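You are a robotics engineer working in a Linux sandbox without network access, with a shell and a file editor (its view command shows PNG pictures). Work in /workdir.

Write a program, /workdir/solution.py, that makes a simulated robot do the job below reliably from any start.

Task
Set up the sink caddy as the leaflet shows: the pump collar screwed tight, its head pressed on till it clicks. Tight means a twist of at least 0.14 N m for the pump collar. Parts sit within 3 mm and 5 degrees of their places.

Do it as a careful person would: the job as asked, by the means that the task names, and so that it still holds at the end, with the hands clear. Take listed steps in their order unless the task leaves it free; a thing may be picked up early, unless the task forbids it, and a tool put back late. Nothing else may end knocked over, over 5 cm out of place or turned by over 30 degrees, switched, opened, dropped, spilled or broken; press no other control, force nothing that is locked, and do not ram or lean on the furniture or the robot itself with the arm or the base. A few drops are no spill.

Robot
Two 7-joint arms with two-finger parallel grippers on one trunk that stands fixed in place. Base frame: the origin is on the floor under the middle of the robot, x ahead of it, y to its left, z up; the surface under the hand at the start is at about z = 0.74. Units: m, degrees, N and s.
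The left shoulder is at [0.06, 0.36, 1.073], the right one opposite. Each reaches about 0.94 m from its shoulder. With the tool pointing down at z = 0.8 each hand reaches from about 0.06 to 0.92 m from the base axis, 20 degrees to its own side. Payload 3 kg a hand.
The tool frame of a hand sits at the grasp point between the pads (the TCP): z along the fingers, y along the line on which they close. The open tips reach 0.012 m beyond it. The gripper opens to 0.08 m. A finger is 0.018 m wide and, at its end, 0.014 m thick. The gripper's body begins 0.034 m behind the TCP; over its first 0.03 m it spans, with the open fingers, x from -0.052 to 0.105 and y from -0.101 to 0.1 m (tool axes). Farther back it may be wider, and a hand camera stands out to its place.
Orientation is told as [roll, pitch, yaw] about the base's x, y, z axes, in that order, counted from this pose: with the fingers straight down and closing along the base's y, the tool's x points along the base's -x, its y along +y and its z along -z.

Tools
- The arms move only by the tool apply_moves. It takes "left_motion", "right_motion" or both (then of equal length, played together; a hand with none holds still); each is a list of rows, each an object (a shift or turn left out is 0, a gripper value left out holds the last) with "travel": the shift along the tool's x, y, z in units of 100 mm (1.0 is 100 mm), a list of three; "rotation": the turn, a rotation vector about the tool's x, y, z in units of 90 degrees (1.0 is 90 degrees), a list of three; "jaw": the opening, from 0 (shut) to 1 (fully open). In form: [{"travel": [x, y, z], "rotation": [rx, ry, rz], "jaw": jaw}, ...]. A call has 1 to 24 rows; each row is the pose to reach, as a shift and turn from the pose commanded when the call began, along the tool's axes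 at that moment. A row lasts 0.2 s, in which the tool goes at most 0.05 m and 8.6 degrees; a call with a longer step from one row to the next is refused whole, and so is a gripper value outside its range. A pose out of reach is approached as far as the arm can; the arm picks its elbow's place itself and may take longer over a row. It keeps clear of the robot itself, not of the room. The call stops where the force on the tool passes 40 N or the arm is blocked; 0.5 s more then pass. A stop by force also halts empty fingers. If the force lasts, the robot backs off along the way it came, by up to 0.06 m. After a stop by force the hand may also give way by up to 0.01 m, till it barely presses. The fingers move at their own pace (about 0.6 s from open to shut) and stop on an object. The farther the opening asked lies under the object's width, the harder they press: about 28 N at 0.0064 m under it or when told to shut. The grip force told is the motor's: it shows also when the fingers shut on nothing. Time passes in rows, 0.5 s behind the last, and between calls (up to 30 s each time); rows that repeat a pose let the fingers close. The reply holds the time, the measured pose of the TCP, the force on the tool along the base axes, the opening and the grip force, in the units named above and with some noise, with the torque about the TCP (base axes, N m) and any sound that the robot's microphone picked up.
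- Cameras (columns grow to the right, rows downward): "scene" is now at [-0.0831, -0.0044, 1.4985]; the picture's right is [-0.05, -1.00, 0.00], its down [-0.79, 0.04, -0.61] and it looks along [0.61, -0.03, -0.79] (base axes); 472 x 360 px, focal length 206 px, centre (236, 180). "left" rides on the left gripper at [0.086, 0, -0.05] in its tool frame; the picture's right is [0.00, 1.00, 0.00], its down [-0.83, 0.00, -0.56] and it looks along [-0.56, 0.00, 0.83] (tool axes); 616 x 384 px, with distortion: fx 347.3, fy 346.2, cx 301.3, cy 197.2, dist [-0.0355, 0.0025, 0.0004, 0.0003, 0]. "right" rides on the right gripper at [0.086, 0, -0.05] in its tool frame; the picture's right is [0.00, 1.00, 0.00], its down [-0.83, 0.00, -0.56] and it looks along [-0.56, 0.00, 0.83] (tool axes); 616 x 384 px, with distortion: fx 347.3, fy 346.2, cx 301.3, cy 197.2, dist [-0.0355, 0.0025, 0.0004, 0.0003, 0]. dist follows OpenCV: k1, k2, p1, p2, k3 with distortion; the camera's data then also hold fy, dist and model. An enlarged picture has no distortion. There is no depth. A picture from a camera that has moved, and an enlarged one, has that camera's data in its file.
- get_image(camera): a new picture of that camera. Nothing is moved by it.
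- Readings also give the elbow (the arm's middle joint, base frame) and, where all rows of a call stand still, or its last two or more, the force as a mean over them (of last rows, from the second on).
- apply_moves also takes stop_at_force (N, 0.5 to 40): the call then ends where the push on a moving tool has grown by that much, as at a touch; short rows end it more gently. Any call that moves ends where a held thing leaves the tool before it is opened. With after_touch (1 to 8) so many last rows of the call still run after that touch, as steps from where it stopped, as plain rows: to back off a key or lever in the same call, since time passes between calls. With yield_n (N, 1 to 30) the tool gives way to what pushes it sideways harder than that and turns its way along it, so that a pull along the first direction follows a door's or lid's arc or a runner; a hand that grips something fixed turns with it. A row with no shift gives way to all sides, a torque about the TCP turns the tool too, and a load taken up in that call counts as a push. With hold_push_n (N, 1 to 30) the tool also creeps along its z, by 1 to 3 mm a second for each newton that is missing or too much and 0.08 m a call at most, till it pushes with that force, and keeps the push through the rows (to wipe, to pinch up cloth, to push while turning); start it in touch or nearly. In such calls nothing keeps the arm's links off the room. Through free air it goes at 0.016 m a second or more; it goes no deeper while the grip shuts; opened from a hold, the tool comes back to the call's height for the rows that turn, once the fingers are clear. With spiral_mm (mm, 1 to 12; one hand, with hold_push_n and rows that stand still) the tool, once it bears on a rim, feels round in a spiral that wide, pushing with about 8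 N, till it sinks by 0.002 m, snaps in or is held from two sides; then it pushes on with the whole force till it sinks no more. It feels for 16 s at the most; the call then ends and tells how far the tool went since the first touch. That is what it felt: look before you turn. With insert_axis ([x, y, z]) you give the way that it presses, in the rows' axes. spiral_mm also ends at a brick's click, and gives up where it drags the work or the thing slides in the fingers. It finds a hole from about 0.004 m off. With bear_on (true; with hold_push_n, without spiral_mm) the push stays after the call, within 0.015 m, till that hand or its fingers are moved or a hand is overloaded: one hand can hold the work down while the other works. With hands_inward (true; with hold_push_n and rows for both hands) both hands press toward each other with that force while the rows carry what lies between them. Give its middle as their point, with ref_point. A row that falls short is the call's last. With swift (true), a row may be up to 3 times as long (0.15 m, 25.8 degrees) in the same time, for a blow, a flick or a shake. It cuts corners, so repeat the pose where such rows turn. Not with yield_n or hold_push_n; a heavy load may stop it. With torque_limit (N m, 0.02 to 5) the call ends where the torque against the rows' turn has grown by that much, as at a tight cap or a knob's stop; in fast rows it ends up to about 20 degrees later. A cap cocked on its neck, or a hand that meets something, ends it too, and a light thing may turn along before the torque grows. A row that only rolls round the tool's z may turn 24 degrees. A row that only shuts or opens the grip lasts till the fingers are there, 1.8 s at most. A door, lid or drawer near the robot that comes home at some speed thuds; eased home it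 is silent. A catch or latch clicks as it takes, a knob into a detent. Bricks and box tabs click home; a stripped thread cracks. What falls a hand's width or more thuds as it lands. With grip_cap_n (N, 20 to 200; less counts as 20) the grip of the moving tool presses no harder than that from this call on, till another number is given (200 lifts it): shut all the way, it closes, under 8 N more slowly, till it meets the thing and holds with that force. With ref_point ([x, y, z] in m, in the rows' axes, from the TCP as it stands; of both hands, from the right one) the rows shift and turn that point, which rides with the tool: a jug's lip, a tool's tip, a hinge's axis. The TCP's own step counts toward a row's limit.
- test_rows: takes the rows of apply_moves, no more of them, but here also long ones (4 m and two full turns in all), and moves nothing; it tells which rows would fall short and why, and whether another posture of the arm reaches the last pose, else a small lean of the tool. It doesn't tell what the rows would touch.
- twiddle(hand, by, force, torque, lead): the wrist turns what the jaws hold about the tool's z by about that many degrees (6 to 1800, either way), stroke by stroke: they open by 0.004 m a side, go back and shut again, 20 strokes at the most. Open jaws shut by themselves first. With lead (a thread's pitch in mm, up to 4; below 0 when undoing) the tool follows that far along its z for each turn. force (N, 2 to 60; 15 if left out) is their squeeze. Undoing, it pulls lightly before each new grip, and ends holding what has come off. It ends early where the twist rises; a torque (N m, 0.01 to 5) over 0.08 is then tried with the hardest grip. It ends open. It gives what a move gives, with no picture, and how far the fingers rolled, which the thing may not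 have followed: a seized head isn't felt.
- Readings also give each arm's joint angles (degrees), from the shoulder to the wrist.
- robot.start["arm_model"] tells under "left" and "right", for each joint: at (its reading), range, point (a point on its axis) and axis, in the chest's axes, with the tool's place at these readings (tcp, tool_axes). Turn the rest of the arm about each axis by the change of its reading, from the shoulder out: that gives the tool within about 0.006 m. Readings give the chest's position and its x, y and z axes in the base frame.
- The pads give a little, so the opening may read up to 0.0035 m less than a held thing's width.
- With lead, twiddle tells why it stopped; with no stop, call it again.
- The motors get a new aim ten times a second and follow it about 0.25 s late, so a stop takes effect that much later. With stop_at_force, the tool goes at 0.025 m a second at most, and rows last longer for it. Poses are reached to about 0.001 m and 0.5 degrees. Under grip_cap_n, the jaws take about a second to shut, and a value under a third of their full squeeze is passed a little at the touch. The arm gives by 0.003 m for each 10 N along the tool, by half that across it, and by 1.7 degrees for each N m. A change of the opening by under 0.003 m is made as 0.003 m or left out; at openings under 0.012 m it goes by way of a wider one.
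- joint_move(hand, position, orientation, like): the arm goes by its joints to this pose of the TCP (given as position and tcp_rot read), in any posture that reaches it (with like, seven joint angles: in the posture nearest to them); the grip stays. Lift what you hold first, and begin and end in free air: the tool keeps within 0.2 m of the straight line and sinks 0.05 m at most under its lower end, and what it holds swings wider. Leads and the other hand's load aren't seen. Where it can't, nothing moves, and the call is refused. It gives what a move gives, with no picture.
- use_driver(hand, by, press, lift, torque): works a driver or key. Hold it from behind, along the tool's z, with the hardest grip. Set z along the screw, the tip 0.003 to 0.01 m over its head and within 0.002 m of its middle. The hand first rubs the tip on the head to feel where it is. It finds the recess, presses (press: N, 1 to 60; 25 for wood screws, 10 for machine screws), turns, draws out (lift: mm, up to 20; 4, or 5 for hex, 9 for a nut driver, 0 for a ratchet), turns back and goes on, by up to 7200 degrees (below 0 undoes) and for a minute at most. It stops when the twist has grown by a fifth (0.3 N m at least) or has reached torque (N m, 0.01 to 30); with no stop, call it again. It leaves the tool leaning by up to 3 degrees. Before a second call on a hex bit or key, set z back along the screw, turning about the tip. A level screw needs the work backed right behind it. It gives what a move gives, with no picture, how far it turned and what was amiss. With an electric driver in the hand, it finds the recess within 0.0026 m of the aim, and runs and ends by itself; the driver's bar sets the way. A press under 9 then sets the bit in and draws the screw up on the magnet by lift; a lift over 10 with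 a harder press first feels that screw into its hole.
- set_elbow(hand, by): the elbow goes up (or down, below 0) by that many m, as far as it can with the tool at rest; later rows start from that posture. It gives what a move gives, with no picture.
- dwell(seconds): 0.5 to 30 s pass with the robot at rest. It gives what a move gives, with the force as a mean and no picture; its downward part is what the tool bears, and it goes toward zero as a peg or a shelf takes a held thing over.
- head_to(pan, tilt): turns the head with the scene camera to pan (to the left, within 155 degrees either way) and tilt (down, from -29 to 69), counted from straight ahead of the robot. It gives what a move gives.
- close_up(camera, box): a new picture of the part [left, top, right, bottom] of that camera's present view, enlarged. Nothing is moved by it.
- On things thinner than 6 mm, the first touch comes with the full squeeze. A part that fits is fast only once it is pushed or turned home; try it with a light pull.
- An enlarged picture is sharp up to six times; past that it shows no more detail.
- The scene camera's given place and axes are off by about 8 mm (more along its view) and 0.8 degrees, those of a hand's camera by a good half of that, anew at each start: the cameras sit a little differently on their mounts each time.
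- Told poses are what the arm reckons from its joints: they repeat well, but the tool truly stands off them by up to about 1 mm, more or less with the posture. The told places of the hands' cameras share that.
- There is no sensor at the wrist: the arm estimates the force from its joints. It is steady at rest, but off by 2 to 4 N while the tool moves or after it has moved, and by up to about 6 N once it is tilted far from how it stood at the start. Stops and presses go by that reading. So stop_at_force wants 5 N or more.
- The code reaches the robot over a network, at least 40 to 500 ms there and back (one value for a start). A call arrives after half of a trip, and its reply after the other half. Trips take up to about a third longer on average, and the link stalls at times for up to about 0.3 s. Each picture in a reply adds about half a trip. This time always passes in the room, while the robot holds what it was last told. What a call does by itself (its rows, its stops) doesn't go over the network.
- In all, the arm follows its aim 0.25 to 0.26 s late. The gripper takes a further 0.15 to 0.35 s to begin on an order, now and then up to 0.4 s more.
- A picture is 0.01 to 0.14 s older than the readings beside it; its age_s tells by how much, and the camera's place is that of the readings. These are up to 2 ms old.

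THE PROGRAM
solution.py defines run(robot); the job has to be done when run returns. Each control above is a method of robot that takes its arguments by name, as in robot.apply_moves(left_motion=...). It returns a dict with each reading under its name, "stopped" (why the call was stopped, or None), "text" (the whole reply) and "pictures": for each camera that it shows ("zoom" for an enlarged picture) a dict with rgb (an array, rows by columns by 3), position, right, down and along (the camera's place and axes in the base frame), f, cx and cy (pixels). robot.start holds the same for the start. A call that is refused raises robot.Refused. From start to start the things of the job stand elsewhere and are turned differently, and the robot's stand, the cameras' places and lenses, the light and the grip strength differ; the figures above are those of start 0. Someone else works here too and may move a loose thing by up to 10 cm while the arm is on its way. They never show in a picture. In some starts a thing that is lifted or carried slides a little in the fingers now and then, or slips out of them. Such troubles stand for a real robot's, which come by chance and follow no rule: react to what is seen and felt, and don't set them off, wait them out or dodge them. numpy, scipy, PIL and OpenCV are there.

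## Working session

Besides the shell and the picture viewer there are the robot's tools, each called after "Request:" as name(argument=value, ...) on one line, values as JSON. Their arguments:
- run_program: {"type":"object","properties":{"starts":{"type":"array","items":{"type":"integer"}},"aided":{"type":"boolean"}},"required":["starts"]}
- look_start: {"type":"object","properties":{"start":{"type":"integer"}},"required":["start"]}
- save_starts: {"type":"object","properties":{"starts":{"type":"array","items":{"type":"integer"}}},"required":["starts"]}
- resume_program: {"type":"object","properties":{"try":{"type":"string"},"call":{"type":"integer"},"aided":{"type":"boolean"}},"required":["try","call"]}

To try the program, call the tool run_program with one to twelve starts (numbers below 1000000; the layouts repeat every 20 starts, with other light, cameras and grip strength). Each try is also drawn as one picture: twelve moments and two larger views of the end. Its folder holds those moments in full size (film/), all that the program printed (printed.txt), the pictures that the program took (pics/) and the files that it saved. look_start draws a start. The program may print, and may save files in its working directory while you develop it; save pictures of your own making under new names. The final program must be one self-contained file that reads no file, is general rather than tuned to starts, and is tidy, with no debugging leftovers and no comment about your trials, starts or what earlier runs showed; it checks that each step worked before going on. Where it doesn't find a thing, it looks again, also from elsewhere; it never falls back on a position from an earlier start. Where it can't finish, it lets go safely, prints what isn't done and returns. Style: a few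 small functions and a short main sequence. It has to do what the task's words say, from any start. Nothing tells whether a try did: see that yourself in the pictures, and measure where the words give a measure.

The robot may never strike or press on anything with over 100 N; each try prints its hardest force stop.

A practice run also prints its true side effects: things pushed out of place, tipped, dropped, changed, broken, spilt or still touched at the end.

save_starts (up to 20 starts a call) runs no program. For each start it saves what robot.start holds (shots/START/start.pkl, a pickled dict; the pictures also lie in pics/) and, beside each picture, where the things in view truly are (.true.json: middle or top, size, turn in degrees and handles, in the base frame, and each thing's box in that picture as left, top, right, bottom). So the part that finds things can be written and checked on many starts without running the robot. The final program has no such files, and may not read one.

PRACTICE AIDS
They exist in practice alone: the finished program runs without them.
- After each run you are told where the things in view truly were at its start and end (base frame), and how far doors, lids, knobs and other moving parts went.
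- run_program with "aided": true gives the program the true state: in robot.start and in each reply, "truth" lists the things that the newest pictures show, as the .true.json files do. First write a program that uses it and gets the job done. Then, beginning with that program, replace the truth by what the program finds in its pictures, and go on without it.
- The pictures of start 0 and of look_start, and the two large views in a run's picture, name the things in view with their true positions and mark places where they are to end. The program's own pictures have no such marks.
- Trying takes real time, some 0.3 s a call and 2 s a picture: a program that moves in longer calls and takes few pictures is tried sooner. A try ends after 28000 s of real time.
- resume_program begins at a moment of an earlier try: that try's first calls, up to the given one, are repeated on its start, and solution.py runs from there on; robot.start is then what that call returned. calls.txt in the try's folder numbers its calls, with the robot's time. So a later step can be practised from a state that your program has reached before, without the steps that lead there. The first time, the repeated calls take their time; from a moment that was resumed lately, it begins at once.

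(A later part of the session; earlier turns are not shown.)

Request:
run_program(starts=[1,2,3,4,5,6,7,8,9,11,12,14], aided=true)

```text
start 1: the program ran to its end; ended at 69 s after 73 calls; force stops 0; side effects: none; picture: runs/009_start1/film.png
truly, at the start (base frame, m): sink caddy middle [0.648, -0.238, 0.757], turned -98.0 degrees; cloth rail middle [0.72, 0.237, 0.822], turned -9.0 degrees; drip grid middle [0.656, 0.34, 0.773], turned 180.0 degrees; pink scourer middle [0.623, 0.267, 0.797], turned -99.0 degrees; brush cup middle [0.494, 0.007, 0.759], turned -2.0 degrees; palm brush middle [0.649, 0.04, 0.79], turned -178.0 degrees; amber bottle middle [0.521, 0.249, 0.794], turned -28.0 degrees; pump collar middle [0.746, -0.252, 0.756], turned -119.0 degrees; pump head middle [0.705, 0.033, 0.763], turned 171.0 degrees; caddy parts board middle [0.638, 0.169, 0.789], turned -99.0 degrees
truly, at the end (base frame, m): sink caddy middle [0.648, -0.238, 0.757], turned -98.0 degrees; cloth rail middle [0.72, 0.237, 0.822], turned -9.0 degrees; pink scourer middle [0.623, 0.267, 0.797], turned -99.0 degrees; brush cup middle [0.494, 0.007, 0.759], turned -2.0 degrees; palm brush middle [0.649, 0.04, 0.79], turned -178.0 degrees; amber bottle middle [0.521, 0.249, 0.794], turned -28.0 degrees; pump collar middle [0.746, -0.252, 0.756], turned -119.0 degrees; pump head middle [0.705, 0.033, 0.763], turned 171.0 degrees; caddy leaflet middle [0.939, -0.056, 0.873], turned -89.0 degrees

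start 2: the program ran to its end; ended at 70 s after 62 calls; force stops 0; side effects: none; picture: runs/009_start2/film.png
truly, at the start (base frame, m): sink caddy middle [0.579, -0.226, 0.757], turned -100.0 degrees; cloth rail middle [0.655, 0.23, 0.822], turned 0.0 degrees; drip grid middle [0.498, 0.317, 0.773], turned -107.0 degrees; pink scourer middle [0.555, 0.245, 0.797], turned -90.0 degrees; brush cup middle [0.567, 0.098, 0.771], turned 34.0 degrees; palm brush middle [0.714, -0.1, 0.778], turned 101.0 degrees; amber bottle middle [0.45, 0.026, 0.789], turned 55.0 degrees; pump collar middle [0.753, 0.229, 0.756], turned -130.0 degrees; pump head middle [0.455, 0.149, 0.751], turned -92.0 degrees; caddy parts board middle [0.585, 0.15, 0.789], turned -90.0 degrees; caddy leaflet middle [0.89, -0.079, 0.873], turned -88.0 degrees
truly, at the end (base frame, m): sink caddy middle [0.579, -0.226, 0.757], turned -100.0 degrees; cloth rail middle [0.655, 0.23, 0.822], turned 0.0 degrees; drip grid middle [0.498, 0.317, 0.773], turned -107.0 degrees; pink scourer middle [0.555, 0.245, 0.797], turned -90.0 degrees; brush cup middle [0.567, 0.098, 0.771], turned 34.0 degrees; palm brush middle [0.714, -0.1, 0.778], turned 101.0 degrees; amber bottle middle [0.45, 0.026, 0.789], turned 55.0 degrees; pump collar middle [0.753, 0.229, 0.756], turned -130.0 degrees; pump head middle [0.455, 0.149, 0.751], turned -92.0 degrees; caddy leaflet middle [0.89, -0.079, 0.873], turned -88.0 degrees

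start 3: the program ran to its end; ended at 76 s after 68 calls; force stops 0; side effects: none; picture: runs/009_start3/film.png
truly, at the start (base frame, m): sink caddy middle [0.616, -0.156, 0.757], turned -90.0 degrees; cloth rail middle [0.655, 0.28, 0.822], turned 0.0 degrees; drip grid middle [0.723, 0.224, 0.761], turned -53.0 degrees; pink scourer middle [0.555, 0.295, 0.797], turned -90.0 degrees; brush cup middle [0.48, -0.046, 0.759], turned 19.0 degrees; palm brush middle [0.432, 0.368, 0.761], turned 84.0 degrees; amber bottle middle [0.576, 0.128, 0.801], turned 95.0 degrees; pump collar middle [0.643, 0.142, 0.767], turned 143.0 degrees; pump head middle [0.474, 0.107, 0.751], turned 63.0 degrees; caddy parts board middle [0.585, 0.2, 0.789], turned -90.0 degrees
truly, at the end (base frame, m): sink caddy middle [0.616, -0.156, 0.757], turned -90.0 degrees; cloth rail middle [0.655, 0.28, 0.822], turned 0.0 degrees; drip grid middle [0.723, 0.224, 0.761], turned -53.0 degrees; pink scourer middle [0.555, 0.295, 0.797], turned -90.0 degrees; brush cup middle [0.48, -0.046, 0.759], turned 19.0 degrees; palm brush middle [0.432, 0.368, 0.761], turned 84.0 degrees; amber bottle middle [0.576, 0.128, 0.801], turned 95.0 degrees; pump collar middle [0.643, 0.142, 0.767], turned 143.0 degrees; pump head middle [0.474, 0.107, 0.751], turned 63.0 degrees; caddy leaflet middle [0.891, -0.032, 0.873], turned -90.0 degrees

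start 4: the program ran to its end; ended at 61 s after 68 calls; force stops 0; side effects: none; picture: runs/009_start4/film.png
truly, at the start (base frame, m): sink caddy middle [0.605, -0.21, 0.757], turned -90.0 degrees; cloth rail middle [0.655, 0.23, 0.822], turned 0.0 degrees; drip grid middle [0.511, 0.356, 0.772], turned -30.0 degrees; pink scourer middle [0.555, 0.245, 0.797], turned -90.0 degrees; brush cup middle [0.444, 0.049, 0.759], turned -57.0 degrees; palm brush middle [0.514, 0.147, 0.79], turned -34.0 degrees; amber bottle middle [0.75, 0.005, 0.766], turned -69.0 degrees; pump collar middle [0.49, -0.079, 0.756], turned -48.0 degrees; pump head middle [0.71, 0.191, 0.751], turned 93.0 degrees; caddy parts board middle [0.585, 0.15, 0.789], turned -90.0 degrees; caddy leaflet middle [0.897, -0.053, 0.873], turned -91.0 degrees
truly, at the end (base frame, m): sink caddy middle [0.605, -0.21, 0.757], turned -90.0 degrees; cloth rail middle [0.655, 0.23, 0.822], turned 0.0 degrees; drip grid middle [0.511, 0.356, 0.772], turned -30.0 degrees; pink scourer middle [0.555, 0.245, 0.797], turned -90.0 degrees; brush cup middle [0.444, 0.049, 0.759], turned -57.0 degrees; palm brush middle [0.514, 0.147, 0.79], turned -34.0 degrees; amber bottle middle [0.75, 0.005, 0.766], turned -69.0 degrees; pump collar middle [0.49, -0.079, 0.756], turned -48.0 degrees; caddy leaflet middle [0.897, -0.053, 0.873], turned -91.0 degrees

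start 5: the program ran to its end; ended at 58 s after 64 calls; force stops 0; side effects: none; picture: runs/009_start5/film.png
truly, at the start (base frame, m): sink caddy middle [0.594, -0.216, 0.757], turned -83.0 degrees; cloth rail middle [0.655, 0.23, 0.822], turned 0.0 degrees; drip grid middle [0.44, 0.249, 0.761], turned 48.0 degrees; pink scourer middle [0.555, 0.245, 0.797], turned -90.0 degrees; brush cup middle [0.512, -0.017, 0.771], turned -63.0 degrees; palm brush middle [0.424, 0.146, 0.762], turned -84.0 degrees; amber bottle middle [0.725, 0.026, 0.789], turned 134.0 degrees; pump collar middle [0.707, 0.306, 0.756], turned -71.0 degrees; pump head middle [0.717, 0.159, 0.751], turned -22.0 degrees; caddy parts board middle [0.585, 0.15, 0.789], turned -90.0 degrees; caddy leaflet middle [0.887, -0.079, 0.873], turned -88.0 degrees
truly, at the end (base frame, m): sink caddy middle [0.594, -0.216, 0.757], turned -83.0 degrees; cloth rail middle [0.655, 0.23, 0.822], turned 0.0 degrees; drip grid middle [0.44, 0.249, 0.761], turned 48.0 degrees; pink scourer middle [0.555, 0.245, 0.797], turned -90.0 degrees; brush cup middle [0.512, -0.017, 0.771], turned -63.0 degrees; palm brush middle [0.424, 0.146, 0.762], turned -84.0 degrees; amber bottle middle [0.725, 0.026, 0.789], turned 134.0 degrees; pump head middle [0.717, 0.159, 0.751], turned -22.0 degrees; caddy leaflet middle [0.887, -0.079, 0.873], turned -88.0 degrees

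start 6: the program ran to its end; ended at 59 s after 64 calls; force stops 0; side effects: none; picture: runs/009_start6/film.png
truly, at the start (base frame, m): sink caddy middle [0.559, -0.135, 0.757], turned -108.0 degrees; cloth rail middle [0.605, 0.33, 0.822], turned 0.0 degrees; drip grid middle [0.516, 0.512, 0.761], turned 111.0 degrees; pink scourer middle [0.505, 0.345, 0.797], turned -90.0 degrees; brush cup middle [0.402, 0.202, 0.759], turned -156.0 degrees; palm brush middle [0.564, 0.44, 0.79], turned -93.0 degrees; amber bottle middle [0.618, 0.084, 0.801], turned 45.0 degrees; pump collar middle [0.528, 0.058, 0.767], turned -87.0 degrees; pump head middle [0.627, 0.171, 0.763], turned 91.0 degrees; caddy parts board middle [0.535, 0.25, 0.789], turned -90.0 degrees; caddy leaflet middle [0.863, 0.019, 0.873], turned -92.0 degrees
truly, at the end (base frame, m): sink caddy middle [0.559, -0.135, 0.757], turned -108.0 degrees; cloth rail middle [0.605, 0.33, 0.822], turned 0.0 degrees; drip grid middle [0.516, 0.512, 0.761], turned 111.0 degrees; pink scourer middle [0.505, 0.345, 0.797], turned -90.0 degrees; brush cup middle [0.402, 0.202, 0.759], turned -156.0 degrees; palm brush middle [0.564, 0.44, 0.79], turned -93.0 degrees; amber bottle middle [0.618, 0.084, 0.801], turned 45.0 degrees; pump collar middle [0.528, 0.058, 0.767], turned -87.0 degrees; pump head middle [0.627, 0.171, 0.763], turned 91.0 degrees; caddy leaflet middle [0.863, 0.019, 0.873], turned -92.0 degrees

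start 7: the program ran to its end; ended at 84 s after 67 calls; force stops 0; side effects: none; picture: runs/009_start7/film.png
truly, at the start (base frame, m): sink caddy middle [0.562, -0.172, 0.757], turned -59.0 degrees; cloth rail middle [0.605, 0.28, 0.822], turned 0.0 degrees; drip grid middle [0.657, 0.132, 0.768], turned -62.0 degrees; pink scourer middle [0.505, 0.295, 0.797], turned -90.0 degrees; brush cup middle [0.649, 0.045, 0.765], turned -70.0 degrees; palm brush middle [0.447, 0.14, 0.79], turned -56.0 degrees; amber bottle middle [0.674, 0.296, 0.789], turned -69.0 degrees; pump collar middle [0.672, 0.209, 0.756], turned 74.0 degrees; pump head middle [0.52, 0.067, 0.763], turned -57.0 degrees; caddy parts board middle [0.535, 0.2, 0.789], turned -90.0 degrees; caddy leaflet middle [0.835, -0.056, 0.873], turned -88.0 degrees
truly, at the end (base frame, m): sink caddy middle [0.562, -0.172, 0.757], turned -59.0 degrees; cloth rail middle [0.605, 0.28, 0.822], turned 0.0 degrees; drip grid middle [0.657, 0.132, 0.768], turned -62.0 degrees; pink scourer middle [0.505, 0.295, 0.797], turned -90.0 degrees; brush cup middle [0.649, 0.045, 0.765], turned -70.0 degrees; palm brush middle [0.447, 0.14, 0.79], turned -56.0 degrees; amber bottle middle [0.674, 0.296, 0.789], turned -69.0 degrees; pump collar middle [0.672, 0.209, 0.756], turned 74.0 degrees; pump head middle [0.52, 0.067, 0.763], turned -57.0 degrees; caddy leaflet middle [0.835, -0.056, 0.873], turned -88.0 degrees

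start 8: the program ran to its end; ended at 41 s after 61 calls; force stops 0; side effects: none; picture: runs/009_start8/film.png
truly, at the start (base frame, m): sink caddy middle [0.52, -0.232, 0.757], turned -81.0 degrees; cloth rail middle [0.555, 0.23, 0.822], turned 0.0 degrees; drip grid middle [0.364, 0.359, 0.768], turned -106.0 degrees; pink scourer middle [0.455, 0.245, 0.797], turned -90.0 degrees; brush cup middle [0.473, 0.379, 0.759], turned -82.0 degrees; palm brush middle [0.613, 0.277, 0.778], turned -107.0 degrees; amber bottle middle [0.512, 0.038, 0.801], turned -126.0 degrees; pump collar middle [0.631, 0.061, 0.755], turned -36.0 degrees; pump head middle [0.621, -0.063, 0.751], turned 72.0 degrees; caddy parts board middle [0.485, 0.15, 0.789], turned -90.0 degrees; caddy leaflet middle [0.795, -0.094, 0.873], turned -87.0 degrees
truly, at the end (base frame, m): sink caddy middle [0.52, -0.232, 0.757], turned -81.0 degrees; cloth rail middle [0.555, 0.23, 0.822], turned 0.0 degrees; drip grid middle [0.364, 0.359, 0.768], turned -106.0 degrees; pink scourer middle [0.455, 0.245, 0.797], turned -90.0 degrees; brush cup middle [0.473, 0.379, 0.759], turned -82.0 degrees; palm brush middle [0.613, 0.277, 0.778], turned -107.0 degrees; amber bottle middle [0.512, 0.038, 0.801], turned -126.0 degrees; pump collar middle [0.631, 0.061, 0.755], turned -36.0 degrees; pump head middle [0.621, -0.063, 0.751], turned 72.0 degrees; caddy leaflet middle [0.795, -0.094, 0.873], turned -87.0 degrees

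start 9: the program ran to its end; ended at 74 s after 68 calls; force stops 0; side effects: none; picture: runs/009_start9/film.png
truly, at the start (base frame, m): sink caddy middle [0.681, -0.11, 0.757], turned -93.0 degrees; cloth rail middle [0.755, 0.33, 0.822], turned 0.0 degrees; drip grid middle [0.596, 0.472, 0.767], turned 119.0 degrees; pink scourer middle [0.655, 0.345, 0.797], turned -90.0 degrees; brush cup middle [0.582, 0.193, 0.767], turned 47.0 degrees; palm brush middle [0.722, 0.118, 0.79], turned 76.0 degrees; amber bottle middle [0.845, 0.363, 0.789], turned -173.0 degrees; pump collar middle [0.816, 0.041, 0.756], turned 71.0 degrees; pump head middle [0.804, 0.153, 0.751], turned -121.0 degrees; caddy parts board middle [0.685, 0.25, 0.789], turned -90.0 degrees
truly, at the end (base frame, m): sink caddy middle [0.681, -0.11, 0.757], turned -93.0 degrees; cloth rail middle [0.755, 0.33, 0.822], turned 0.0 degrees; drip grid middle [0.596, 0.472, 0.767], turned 119.0 degrees; pink scourer middle [0.655, 0.345, 0.797], turned -90.0 degrees; brush cup middle [0.582, 0.193, 0.767], turned 47.0 degrees; palm brush middle [0.722, 0.118, 0.79], turned 76.0 degrees; amber bottle middle [0.845, 0.363, 0.789], turned -173.0 degrees; pump collar middle [0.816, 0.041, 0.756], turned 71.0 degrees; pump head middle [0.804, 0.153, 0.751], turned -121.0 degrees; caddy leaflet middle [1.0, 0.027, 0.873], turned -98.0 degrees

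start 11: the program ran to its end; ended at 71 s after 61 calls; force stops 0; side effects: none; picture: runs/009_start11/film.png
truly, at the start (base frame, m): sink caddy middle [0.564, -0.227, 0.757], turned -95.0 degrees; cloth rail middle [0.605, 0.23, 0.822], turned 0.0 degrees; drip grid middle [0.528, 0.325, 0.773], turned -131.0 degrees; pink scourer middle [0.505, 0.245, 0.797], turned -90.0 degrees; brush cup middle [0.413, 0.209, 0.759], turned -74.0 degrees; palm brush middle [0.664, 0.274, 0.778], turned -38.0 degrees; amber bottle middle [0.406, 0.082, 0.789], turned -8.0 degrees; pump collar middle [0.405, 0.282, 0.754], turned -109.0 degrees; pump head middle [0.441, -0.091, 0.751], turned 140.0 degrees; caddy parts board middle [0.535, 0.15, 0.789], turned -90.0 degrees; caddy leaflet middle [0.84, -0.103, 0.873], turned -99.0 degrees
truly, at the end (base frame, m): sink caddy middle [0.564, -0.227, 0.757], turned -95.0 degrees; cloth rail middle [0.605, 0.23, 0.822], turned 0.0 degrees; drip grid middle [0.528, 0.325, 0.773], turned -131.0 degrees; pink scourer middle [0.505, 0.245, 0.797], turned -90.0 degrees; brush cup middle [0.413, 0.209, 0.759], turned -74.0 degrees; palm brush middle [0.664, 0.274, 0.778], turned -38.0 degrees; amber bottle middle [0.406, 0.082, 0.789], turned -8.0 degrees; pump collar middle [0.405, 0.282, 0.754], turned -109.0 degrees; pump head middle [0.441, -0.091, 0.751], turned 140.0 degrees; caddy leaflet middle [0.84, -0.103, 0.873], turned -99.0 degrees

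start 12: the program ran to its end; ended at 87 s after 62 calls; force stops 0; side effects: none; picture: runs/009_start12/film.png
truly, at the start (base frame, m): sink caddy middle [0.582, -0.224, 0.757], turned -95.0 degrees; cloth rail middle [0.655, 0.23, 0.822], turned 0.0 degrees; drip grid middle [0.529, 0.088, 0.773], turned 178.0 degrees; pink scourer middle [0.555, 0.245, 0.797], turned -90.0 degrees; brush cup middle [0.451, 0.067, 0.759], turned 118.0 degrees; palm brush middle [0.544, 0.393, 0.778], turned 89.0 degrees; amber bottle middle [0.725, 0.243, 0.789], turned 18.0 degrees; pump collar middle [0.515, 0.29, 0.767], turned -105.0 degrees; pump head middle [0.69, 0.077, 0.751], turned -124.0 degrees; caddy parts board middle [0.585, 0.15, 0.789], turned -90.0 degrees; caddy leaflet middle [0.892, -0.08, 0.873], turned -85.0 degrees
truly, at the end (base frame, m): sink caddy middle [0.582, -0.224, 0.757], turned -95.0 degrees; cloth rail middle [0.655, 0.23, 0.822], turned 0.0 degrees; drip grid middle [0.529, 0.088, 0.773], turned 178.0 degrees; pink scourer middle [0.555, 0.245, 0.797], turned -90.0 degrees; brush cup middle [0.451, 0.067, 0.759], turned 118.0 degrees; amber bottle middle [0.725, 0.243, 0.789], turned 18.0 degrees; pump collar middle [0.515, 0.29, 0.767], turned -105.0 degrees; pump head middle [0.69, 0.077, 0.751], turned -124.0 degrees; caddy leaflet middle [0.892, -0.08, 0.873], turned -85.0 degrees

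start 14: the program ran to its end; ended at 48 s after 61 calls; force stops 0; side effects: none; picture: runs/009_start14/film.png
truly, at the start (base frame, m): sink caddy middle [0.424, -0.173, 0.757], turned -94.0 degrees; cloth rail middle [0.515, 0.304, 0.822], turned 4.0 degrees; drip grid middle [0.468, 0.058, 0.773], turned 83.0 degrees; pink scourer middle [0.415, 0.312, 0.797], turned -86.0 degrees; brush cup middle [0.304, 0.203, 0.759], turned 23.0 degrees; palm brush middle [0.459, 0.126, 0.79], turned -104.0 degrees; amber bottle middle [0.579, 0.204, 0.789], turned -125.0 degrees; pump collar middle [0.312, -0.05, 0.756], turned -95.0 degrees; pump head middle [0.358, 0.128, 0.751], turned 14.0 degrees; caddy parts board middle [0.451, 0.22, 0.789], turned -86.0 degrees; caddy leaflet middle [0.746, -0.034, 0.873], turned -89.0 degrees
truly, at the end (base frame, m): sink caddy middle [0.424, -0.173, 0.757], turned -94.0 degrees; cloth rail middle [0.515, 0.304, 0.822], turned 4.0 degrees; drip grid middle [0.468, 0.058, 0.773], turned 83.0 degrees; pink scourer middle [0.415, 0.312, 0.797], turned -86.0 degrees; brush cup middle [0.304, 0.203, 0.759], turned 23.0 degrees; palm brush middle [0.459, 0.126, 0.79], turned -104.0 degrees; amber bottle middle [0.579, 0.204, 0.789], turned -125.0 degrees; pump collar middle [0.312, -0.05, 0.756], turned -95.0 degrees; pump head middle [0.358, 0.128, 0.751], turned 14.0 degrees; caddy leaflet middle [0.746, -0.034, 0.873], turned -89.0 degrees
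no way for the right arm [0, 0, 0.36]
```

```bash
cd /workdir && ls && wc -l src/* dev/* && cat src/a_geometry.py src/b_models.py
```

```text
dev
pics
runs
shots
solution.py
src
start0
     194 src/a_geometry.py
      12 src/b_models.py
     119 src/c_vision.py
     233 src/d_arms.py
   12229 dev/all_scene.png
      30 dev/basic.py
      41 dev/collect1.py
      40 dev/collect2.py
       4 dev/fake.py
      38 dev/kin.py
   17221 dev/leaf.png
      43 dev/lib.py
   15194 dev/m.png
    7278 dev/m2.png
      47 dev/models0.py
      15 dev/mont.py
   10388 dev/parts.png
      11 dev/t1.py
      17 dev/t2.py
      29 dev/t3.py
      10 dev/t4.py
      24 dev/tune.py
      25 dev/util.py
   63242 total
"""Set up the sink caddy as its leaflet shows.

Every thing is a small solid model.  The models are found in the pictures by colour and outline, and the same models
serve to plan grasps and paths that touch nothing else.  Lengths are in metres (model sizes in mm), angles in degrees.
"""
import cv2
import numpy as np
from numpy.linalg import inv, norm
from scipy.spatial.transform import Rotation

X, Y, Z = np.eye(3)
TABLE_Z = 0.74
RANDOM = np.random.default_rng(0)


class Trouble(Exception):
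    """A step did not work."""


# ------------------------------------------------------------------ poses (4 x 4 matrices, or stacks of them)

def pose(place=(0, 0, 0), turn=(0, 0, 0)):
    """The pose with this place and this rotation vector."""
    place, turn = np.broadcast_arrays(np.array(place, float), np.array(turn, float))
    T = np.tile(np.eye(4), place.shape[:-1] + (1, 1))
    T[..., :3, :3] = Rotation.from_rotvec(np.radians(turn).reshape(-1, 3)).as_matrix().reshape(place.shape + (3,))
    T[..., :3, 3] = place
    return T


def turned(axis, angles):
    return pose(turn=np.multiply.outer(angles, axis))


def frame(place, z, y):
    """The pose at this place whose z axis is z and whose y axis is as near to y as can be."""
    z = unit(z)
    x = unit(np.cross(y, z))
    T = pose(np.asarray(place) + 0 * x)
    T[..., :3, :3] = np.stack(np.broadcast_arrays(x, np.cross(z, x), z), -1)
    return T


def unit(v):
    return v / np.maximum(norm(v, axis=-1, keepdims=True), 1e-12)


def turn_of(T):
    R = T[..., :3, :3]
    return Rotation.from_matrix(R.reshape(-1, 3, 3)).as_rotvec(degrees=True).reshape(R.shape[:-1])


def carry(T, points):
    return points @ np.swapaxes(T[..., :3, :3], -1, -2) + T[..., None, :3, 3]


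def every(*stacks):
    """All products of one pose from each stack."""
    out = np.eye(4)[None]
    for stack in stacks:
        out = (out[:, None] @ np.reshape(stack, (1, -1, 4, 4))).reshape(-1, 4, 4)
    return out


def between(A, B, shares):
    """Poses on the straight way from A to B."""
    step = inv(A) @ B
    return A @ pose(np.outer(shares, step[:3, 3]), np.outer(shares, turn_of(step)))


def gap(A, B):
    """Distance and angle between two poses."""
    step = inv(A) @ B
    return norm(step[..., :3, 3], axis=-1), norm(turn_of(step), axis=-1)


def lean(T):
    return np.degrees(np.arccos(np.clip(T[..., 2, 2], -1, 1)))


# ------------------------------------------------------------------ solid models

def box(low, high, colour=None, bevel=0.0, at=np.eye(4)):
    low, high = np.array([low, high]) / 1000
    return dict(T=at @ pose((low + high) / 2), half=(high - low) / 2, slope=0.0, round=False,
                bevel=bevel / 1000, colour=colour)


def rod(a, b, radius, colour=None, bevel=0.0, end_radius=None):
    """A cylinder or cone from a to b; a bare number stands for that height on the z axis."""
    a, b = [np.array(p if np.ndim(p) else (0, 0, p)) / 1000 for p in (a, b)]
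    ra, rb, length = radius / 1000, (end_radius or radius) / 1000, norm(b - a)
    return dict(T=frame((a + b) / 2, b - a, (0.3, 0.8, 0.5)), half=np.array([ra + rb, ra + rb, length]) / 2,
                slope=(rb - ra) / length, round=True, bevel=bevel / 1000, colour=colour)


class Shape:
    """Boxes and rods joined, less the cuts."""

    def __init__(self, solids, cuts=()):
        self.pieces, self.solids = list(solids) + list(cuts), len(solids)
        T, half, self.slope, self.round, self.bevel = [
            np.array([p[key] for p in self.pieces], np.float32) for key in ("T", "half", "slope", "round", "bevel")]
        self.into, self.core = inv(T)[:, :3].transpose(1, 0, 2), (half - self.bevel[:, None]).T
        corners = carry(T, half[:, None] * (np.indices((2, 2, 2)).reshape(3, -1).T * 2 - 1))[:self.solids]
        self.low, self.high = corners.min((0, 1)), corners.max((0, 1))
        self.middle, self.radius = (self.low + self.high) / 2, norm(self.high - self.low) / 2
        self.memo = {}

    def piece_distances(self, points):
        local = self.into[..., :3] @ points.reshape(-1, 3).T.astype(np.float32) + self.into[..., 3:]
        q = np.abs(local) - self.core[..., None]
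        k = self.round > 0
        q[0, k] = np.hypot(local[0, k], local[1, k]) - self.core[0, k, None] - self.slope[k, None] * local[2, k]
        q[1, k] = -1
        return np.sqrt((np.maximum(q, 0) ** 2).sum(0)) + np.minimum(q.max(0), 0) - self.bevel[:, None]

    def distance(self, points):
        """Signed distance of points from the surface."""
        d = self.piece_distances(points)
        return np.maximum(d[:self.solids].min(0), -d[self.solids:].min(0, initial=1)).reshape(points.shape[:-1])

    def normals(self, points):
        return unit(np.stack([self.distance(points + e) - self.distance(points - e) for e in np.eye(3) * 2e-4], -1))

    def surface(self, step):
        """Points all over the surface, about a step apart."""
        if step not in self.memo:
            axes = [np.linspace(a - 0.6 * step, b + 0.6 * step, int((b - a) / step) + 3) for a, b in zip(self.low, self.high)]
            points = np.stack(np.meshgrid(*axes), -1).reshape(-1, 3)
            points = points[np.abs(self.distance(points) - 0.45 * step) < 0.6 * step]
            for _ in range(2):
                points = points - self.normals(points) * self.distance(points)[:, None]
            self.memo[step] = points.astype(np.float32)
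        return self.memo[step]

    def skeleton(self):
        """Points, tangents and radii of the lines round which the outline can run."""
        if "skeleton" not in self.memo:
            step, lines = max(0.0015, self.radius / 50), []
            for piece in self.pieces:
                T, bevel = piece["T"], piece["bevel"]
                for points, tangents, radii in piece_lines(piece["half"] - bevel, piece["slope"], piece["round"], step):
                    lines.append(np.c_[carry(T, points), (tangents + 0 * points) @ T[:3, :3].T, radii + bevel + 0 * points[:, 0]])
            self.memo["skeleton"] = np.vstack(lines)
        lines = self.memo["skeleton"]
        return lines[:, :3], lines[:, 3:6], lines[:, 6:]

    def in_line(self, points, eye):
        """Whether the shape comes near any line from a point to the eye."""
        rays = unit(eye - points)
        return (norm(np.cross(self.middle - points, rays), axis=1) < self.radius).any()

    def blocks(self, points, eye, depth=2e-4):
        """Whether the shape stands between each point and the eye."""
        rays = unit(eye - points)
        middle = ((self.middle - points) * rays).sum(1)
        first = np.maximum(middle - self.radius, 0.001)
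        last = np.minimum(middle + self.radius, norm(eye - points, axis=1))
        near = (last > first) & (norm(points + middle[:, None] * rays - self.middle, axis=1) < self.radius)
        along = first[near, None] + (last - first)[near, None] * np.linspace(0, 1, 28) ** 2
        hit = np.zeros(len(points), bool)
        hit[near] = self.distance(points[near, None] + along[..., None] * rays[near, None]).min(1, initial=1) < -depth
        return hit

    def outline(self, eye):
        """Points and tangents of the edges and the silhouette that are seen from the eye."""
        points, tangents, radii = self.skeleton()
        out, thick = unit(np.cross(tangents, eye - points)) * radii, radii[:, 0] > 0
        points, tangents = np.r_[points + out, (points - out)[thick]], np.r_[tangents, tangents[thick]]
        keep = (np.abs(self.distance(points)) < 2e-4) & (norm(np.cross(tangents, unit(eye - points)), axis=1) > 0.3)
        points, tangents = points[keep], tangents[keep]
        keep = ~self.blocks(points, eye)
        return points[keep], tangents[keep]


def piece_lines(core, slope, is_round, step):
    """The edges of a box, or the rims and the axis of a rod, as (points, tangents, radii)."""
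    def span(half):
        count = int(2 * half / step)
        return (np.arange(count) + 0.5) / max(count, 1) * 2 * half - half

    if is_round:
        yield np.outer(span(core[2]), Z), Z, core[0] + slope * span(core[2])
        for z in (-core[2], core[2]):
            radius = core[0] + slope * z
            angles = np.linspace(0, 2 * np.pi, int(2 * np.pi * radius / step) + 6, endpoint=False)
            spokes = np.c_[np.cos(angles), np.sin(angles), 0 * angles]
            yield spokes * radius + z * Z, np.cross(Z, spokes), 0.0
    else:
        for axis in range(3):
            for signs in ((0, 1, 1), (0, 1, -1), (0, -1, 1), (0, -1, -1)):
                yield np.outer(span(core[axis]), np.eye(3)[axis]) + core * np.roll(signs, axis), np.eye(3)[axis], 0.0


PALM = Shape([box((-20, -102, -70), (20, 102, -34), bevel=3), box((-26, -103, -125), (26, 103, -60), bevel=5),
              box((-53, -17, -80), (-20, 17, -43)), box((71, -14, -81), (109, 14, -46), bevel=8),
              rod((25, 0, -93), (85, 0, -68), 8), rod(-150, -100, 45), box((-40, -89, -150), (40, 89, -107), bevel=10)])
FINGER = Shape([box((-9, 0, -8), (9, 14.5, 12)), box((-10, 5, -22), (10, 21, -8)), box((-11, 10, -36), (11, 26, -20))])
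SHAPES = {}

SHAPES["mast"] = Shape([rod((-120, 0, 700), (-120, 0, 1450), 45), rod((-110, 0, 1400), (-110, 0, 1600), 100)])
SHAPES["unknown"] = Shape([box((250, -800, 740), (1200, 700, 900)), box((700, -400, 740), (1200, 300, 1010))])
SHAPES["caddy"] = Shape([box((-125, -65, 0), (125, 65, 34), "slate")],
                        [box((-106, -37, 15), (-54, 15, 34)), box((-20.3, -58, 15), (20.3, 34, 34)),
                         rod((80, -11, 15), (80, -11, 34), 28)] + [rod((x, 50, 10), (x, 50, 34), 4.4) for x in (-90, 90)])
```

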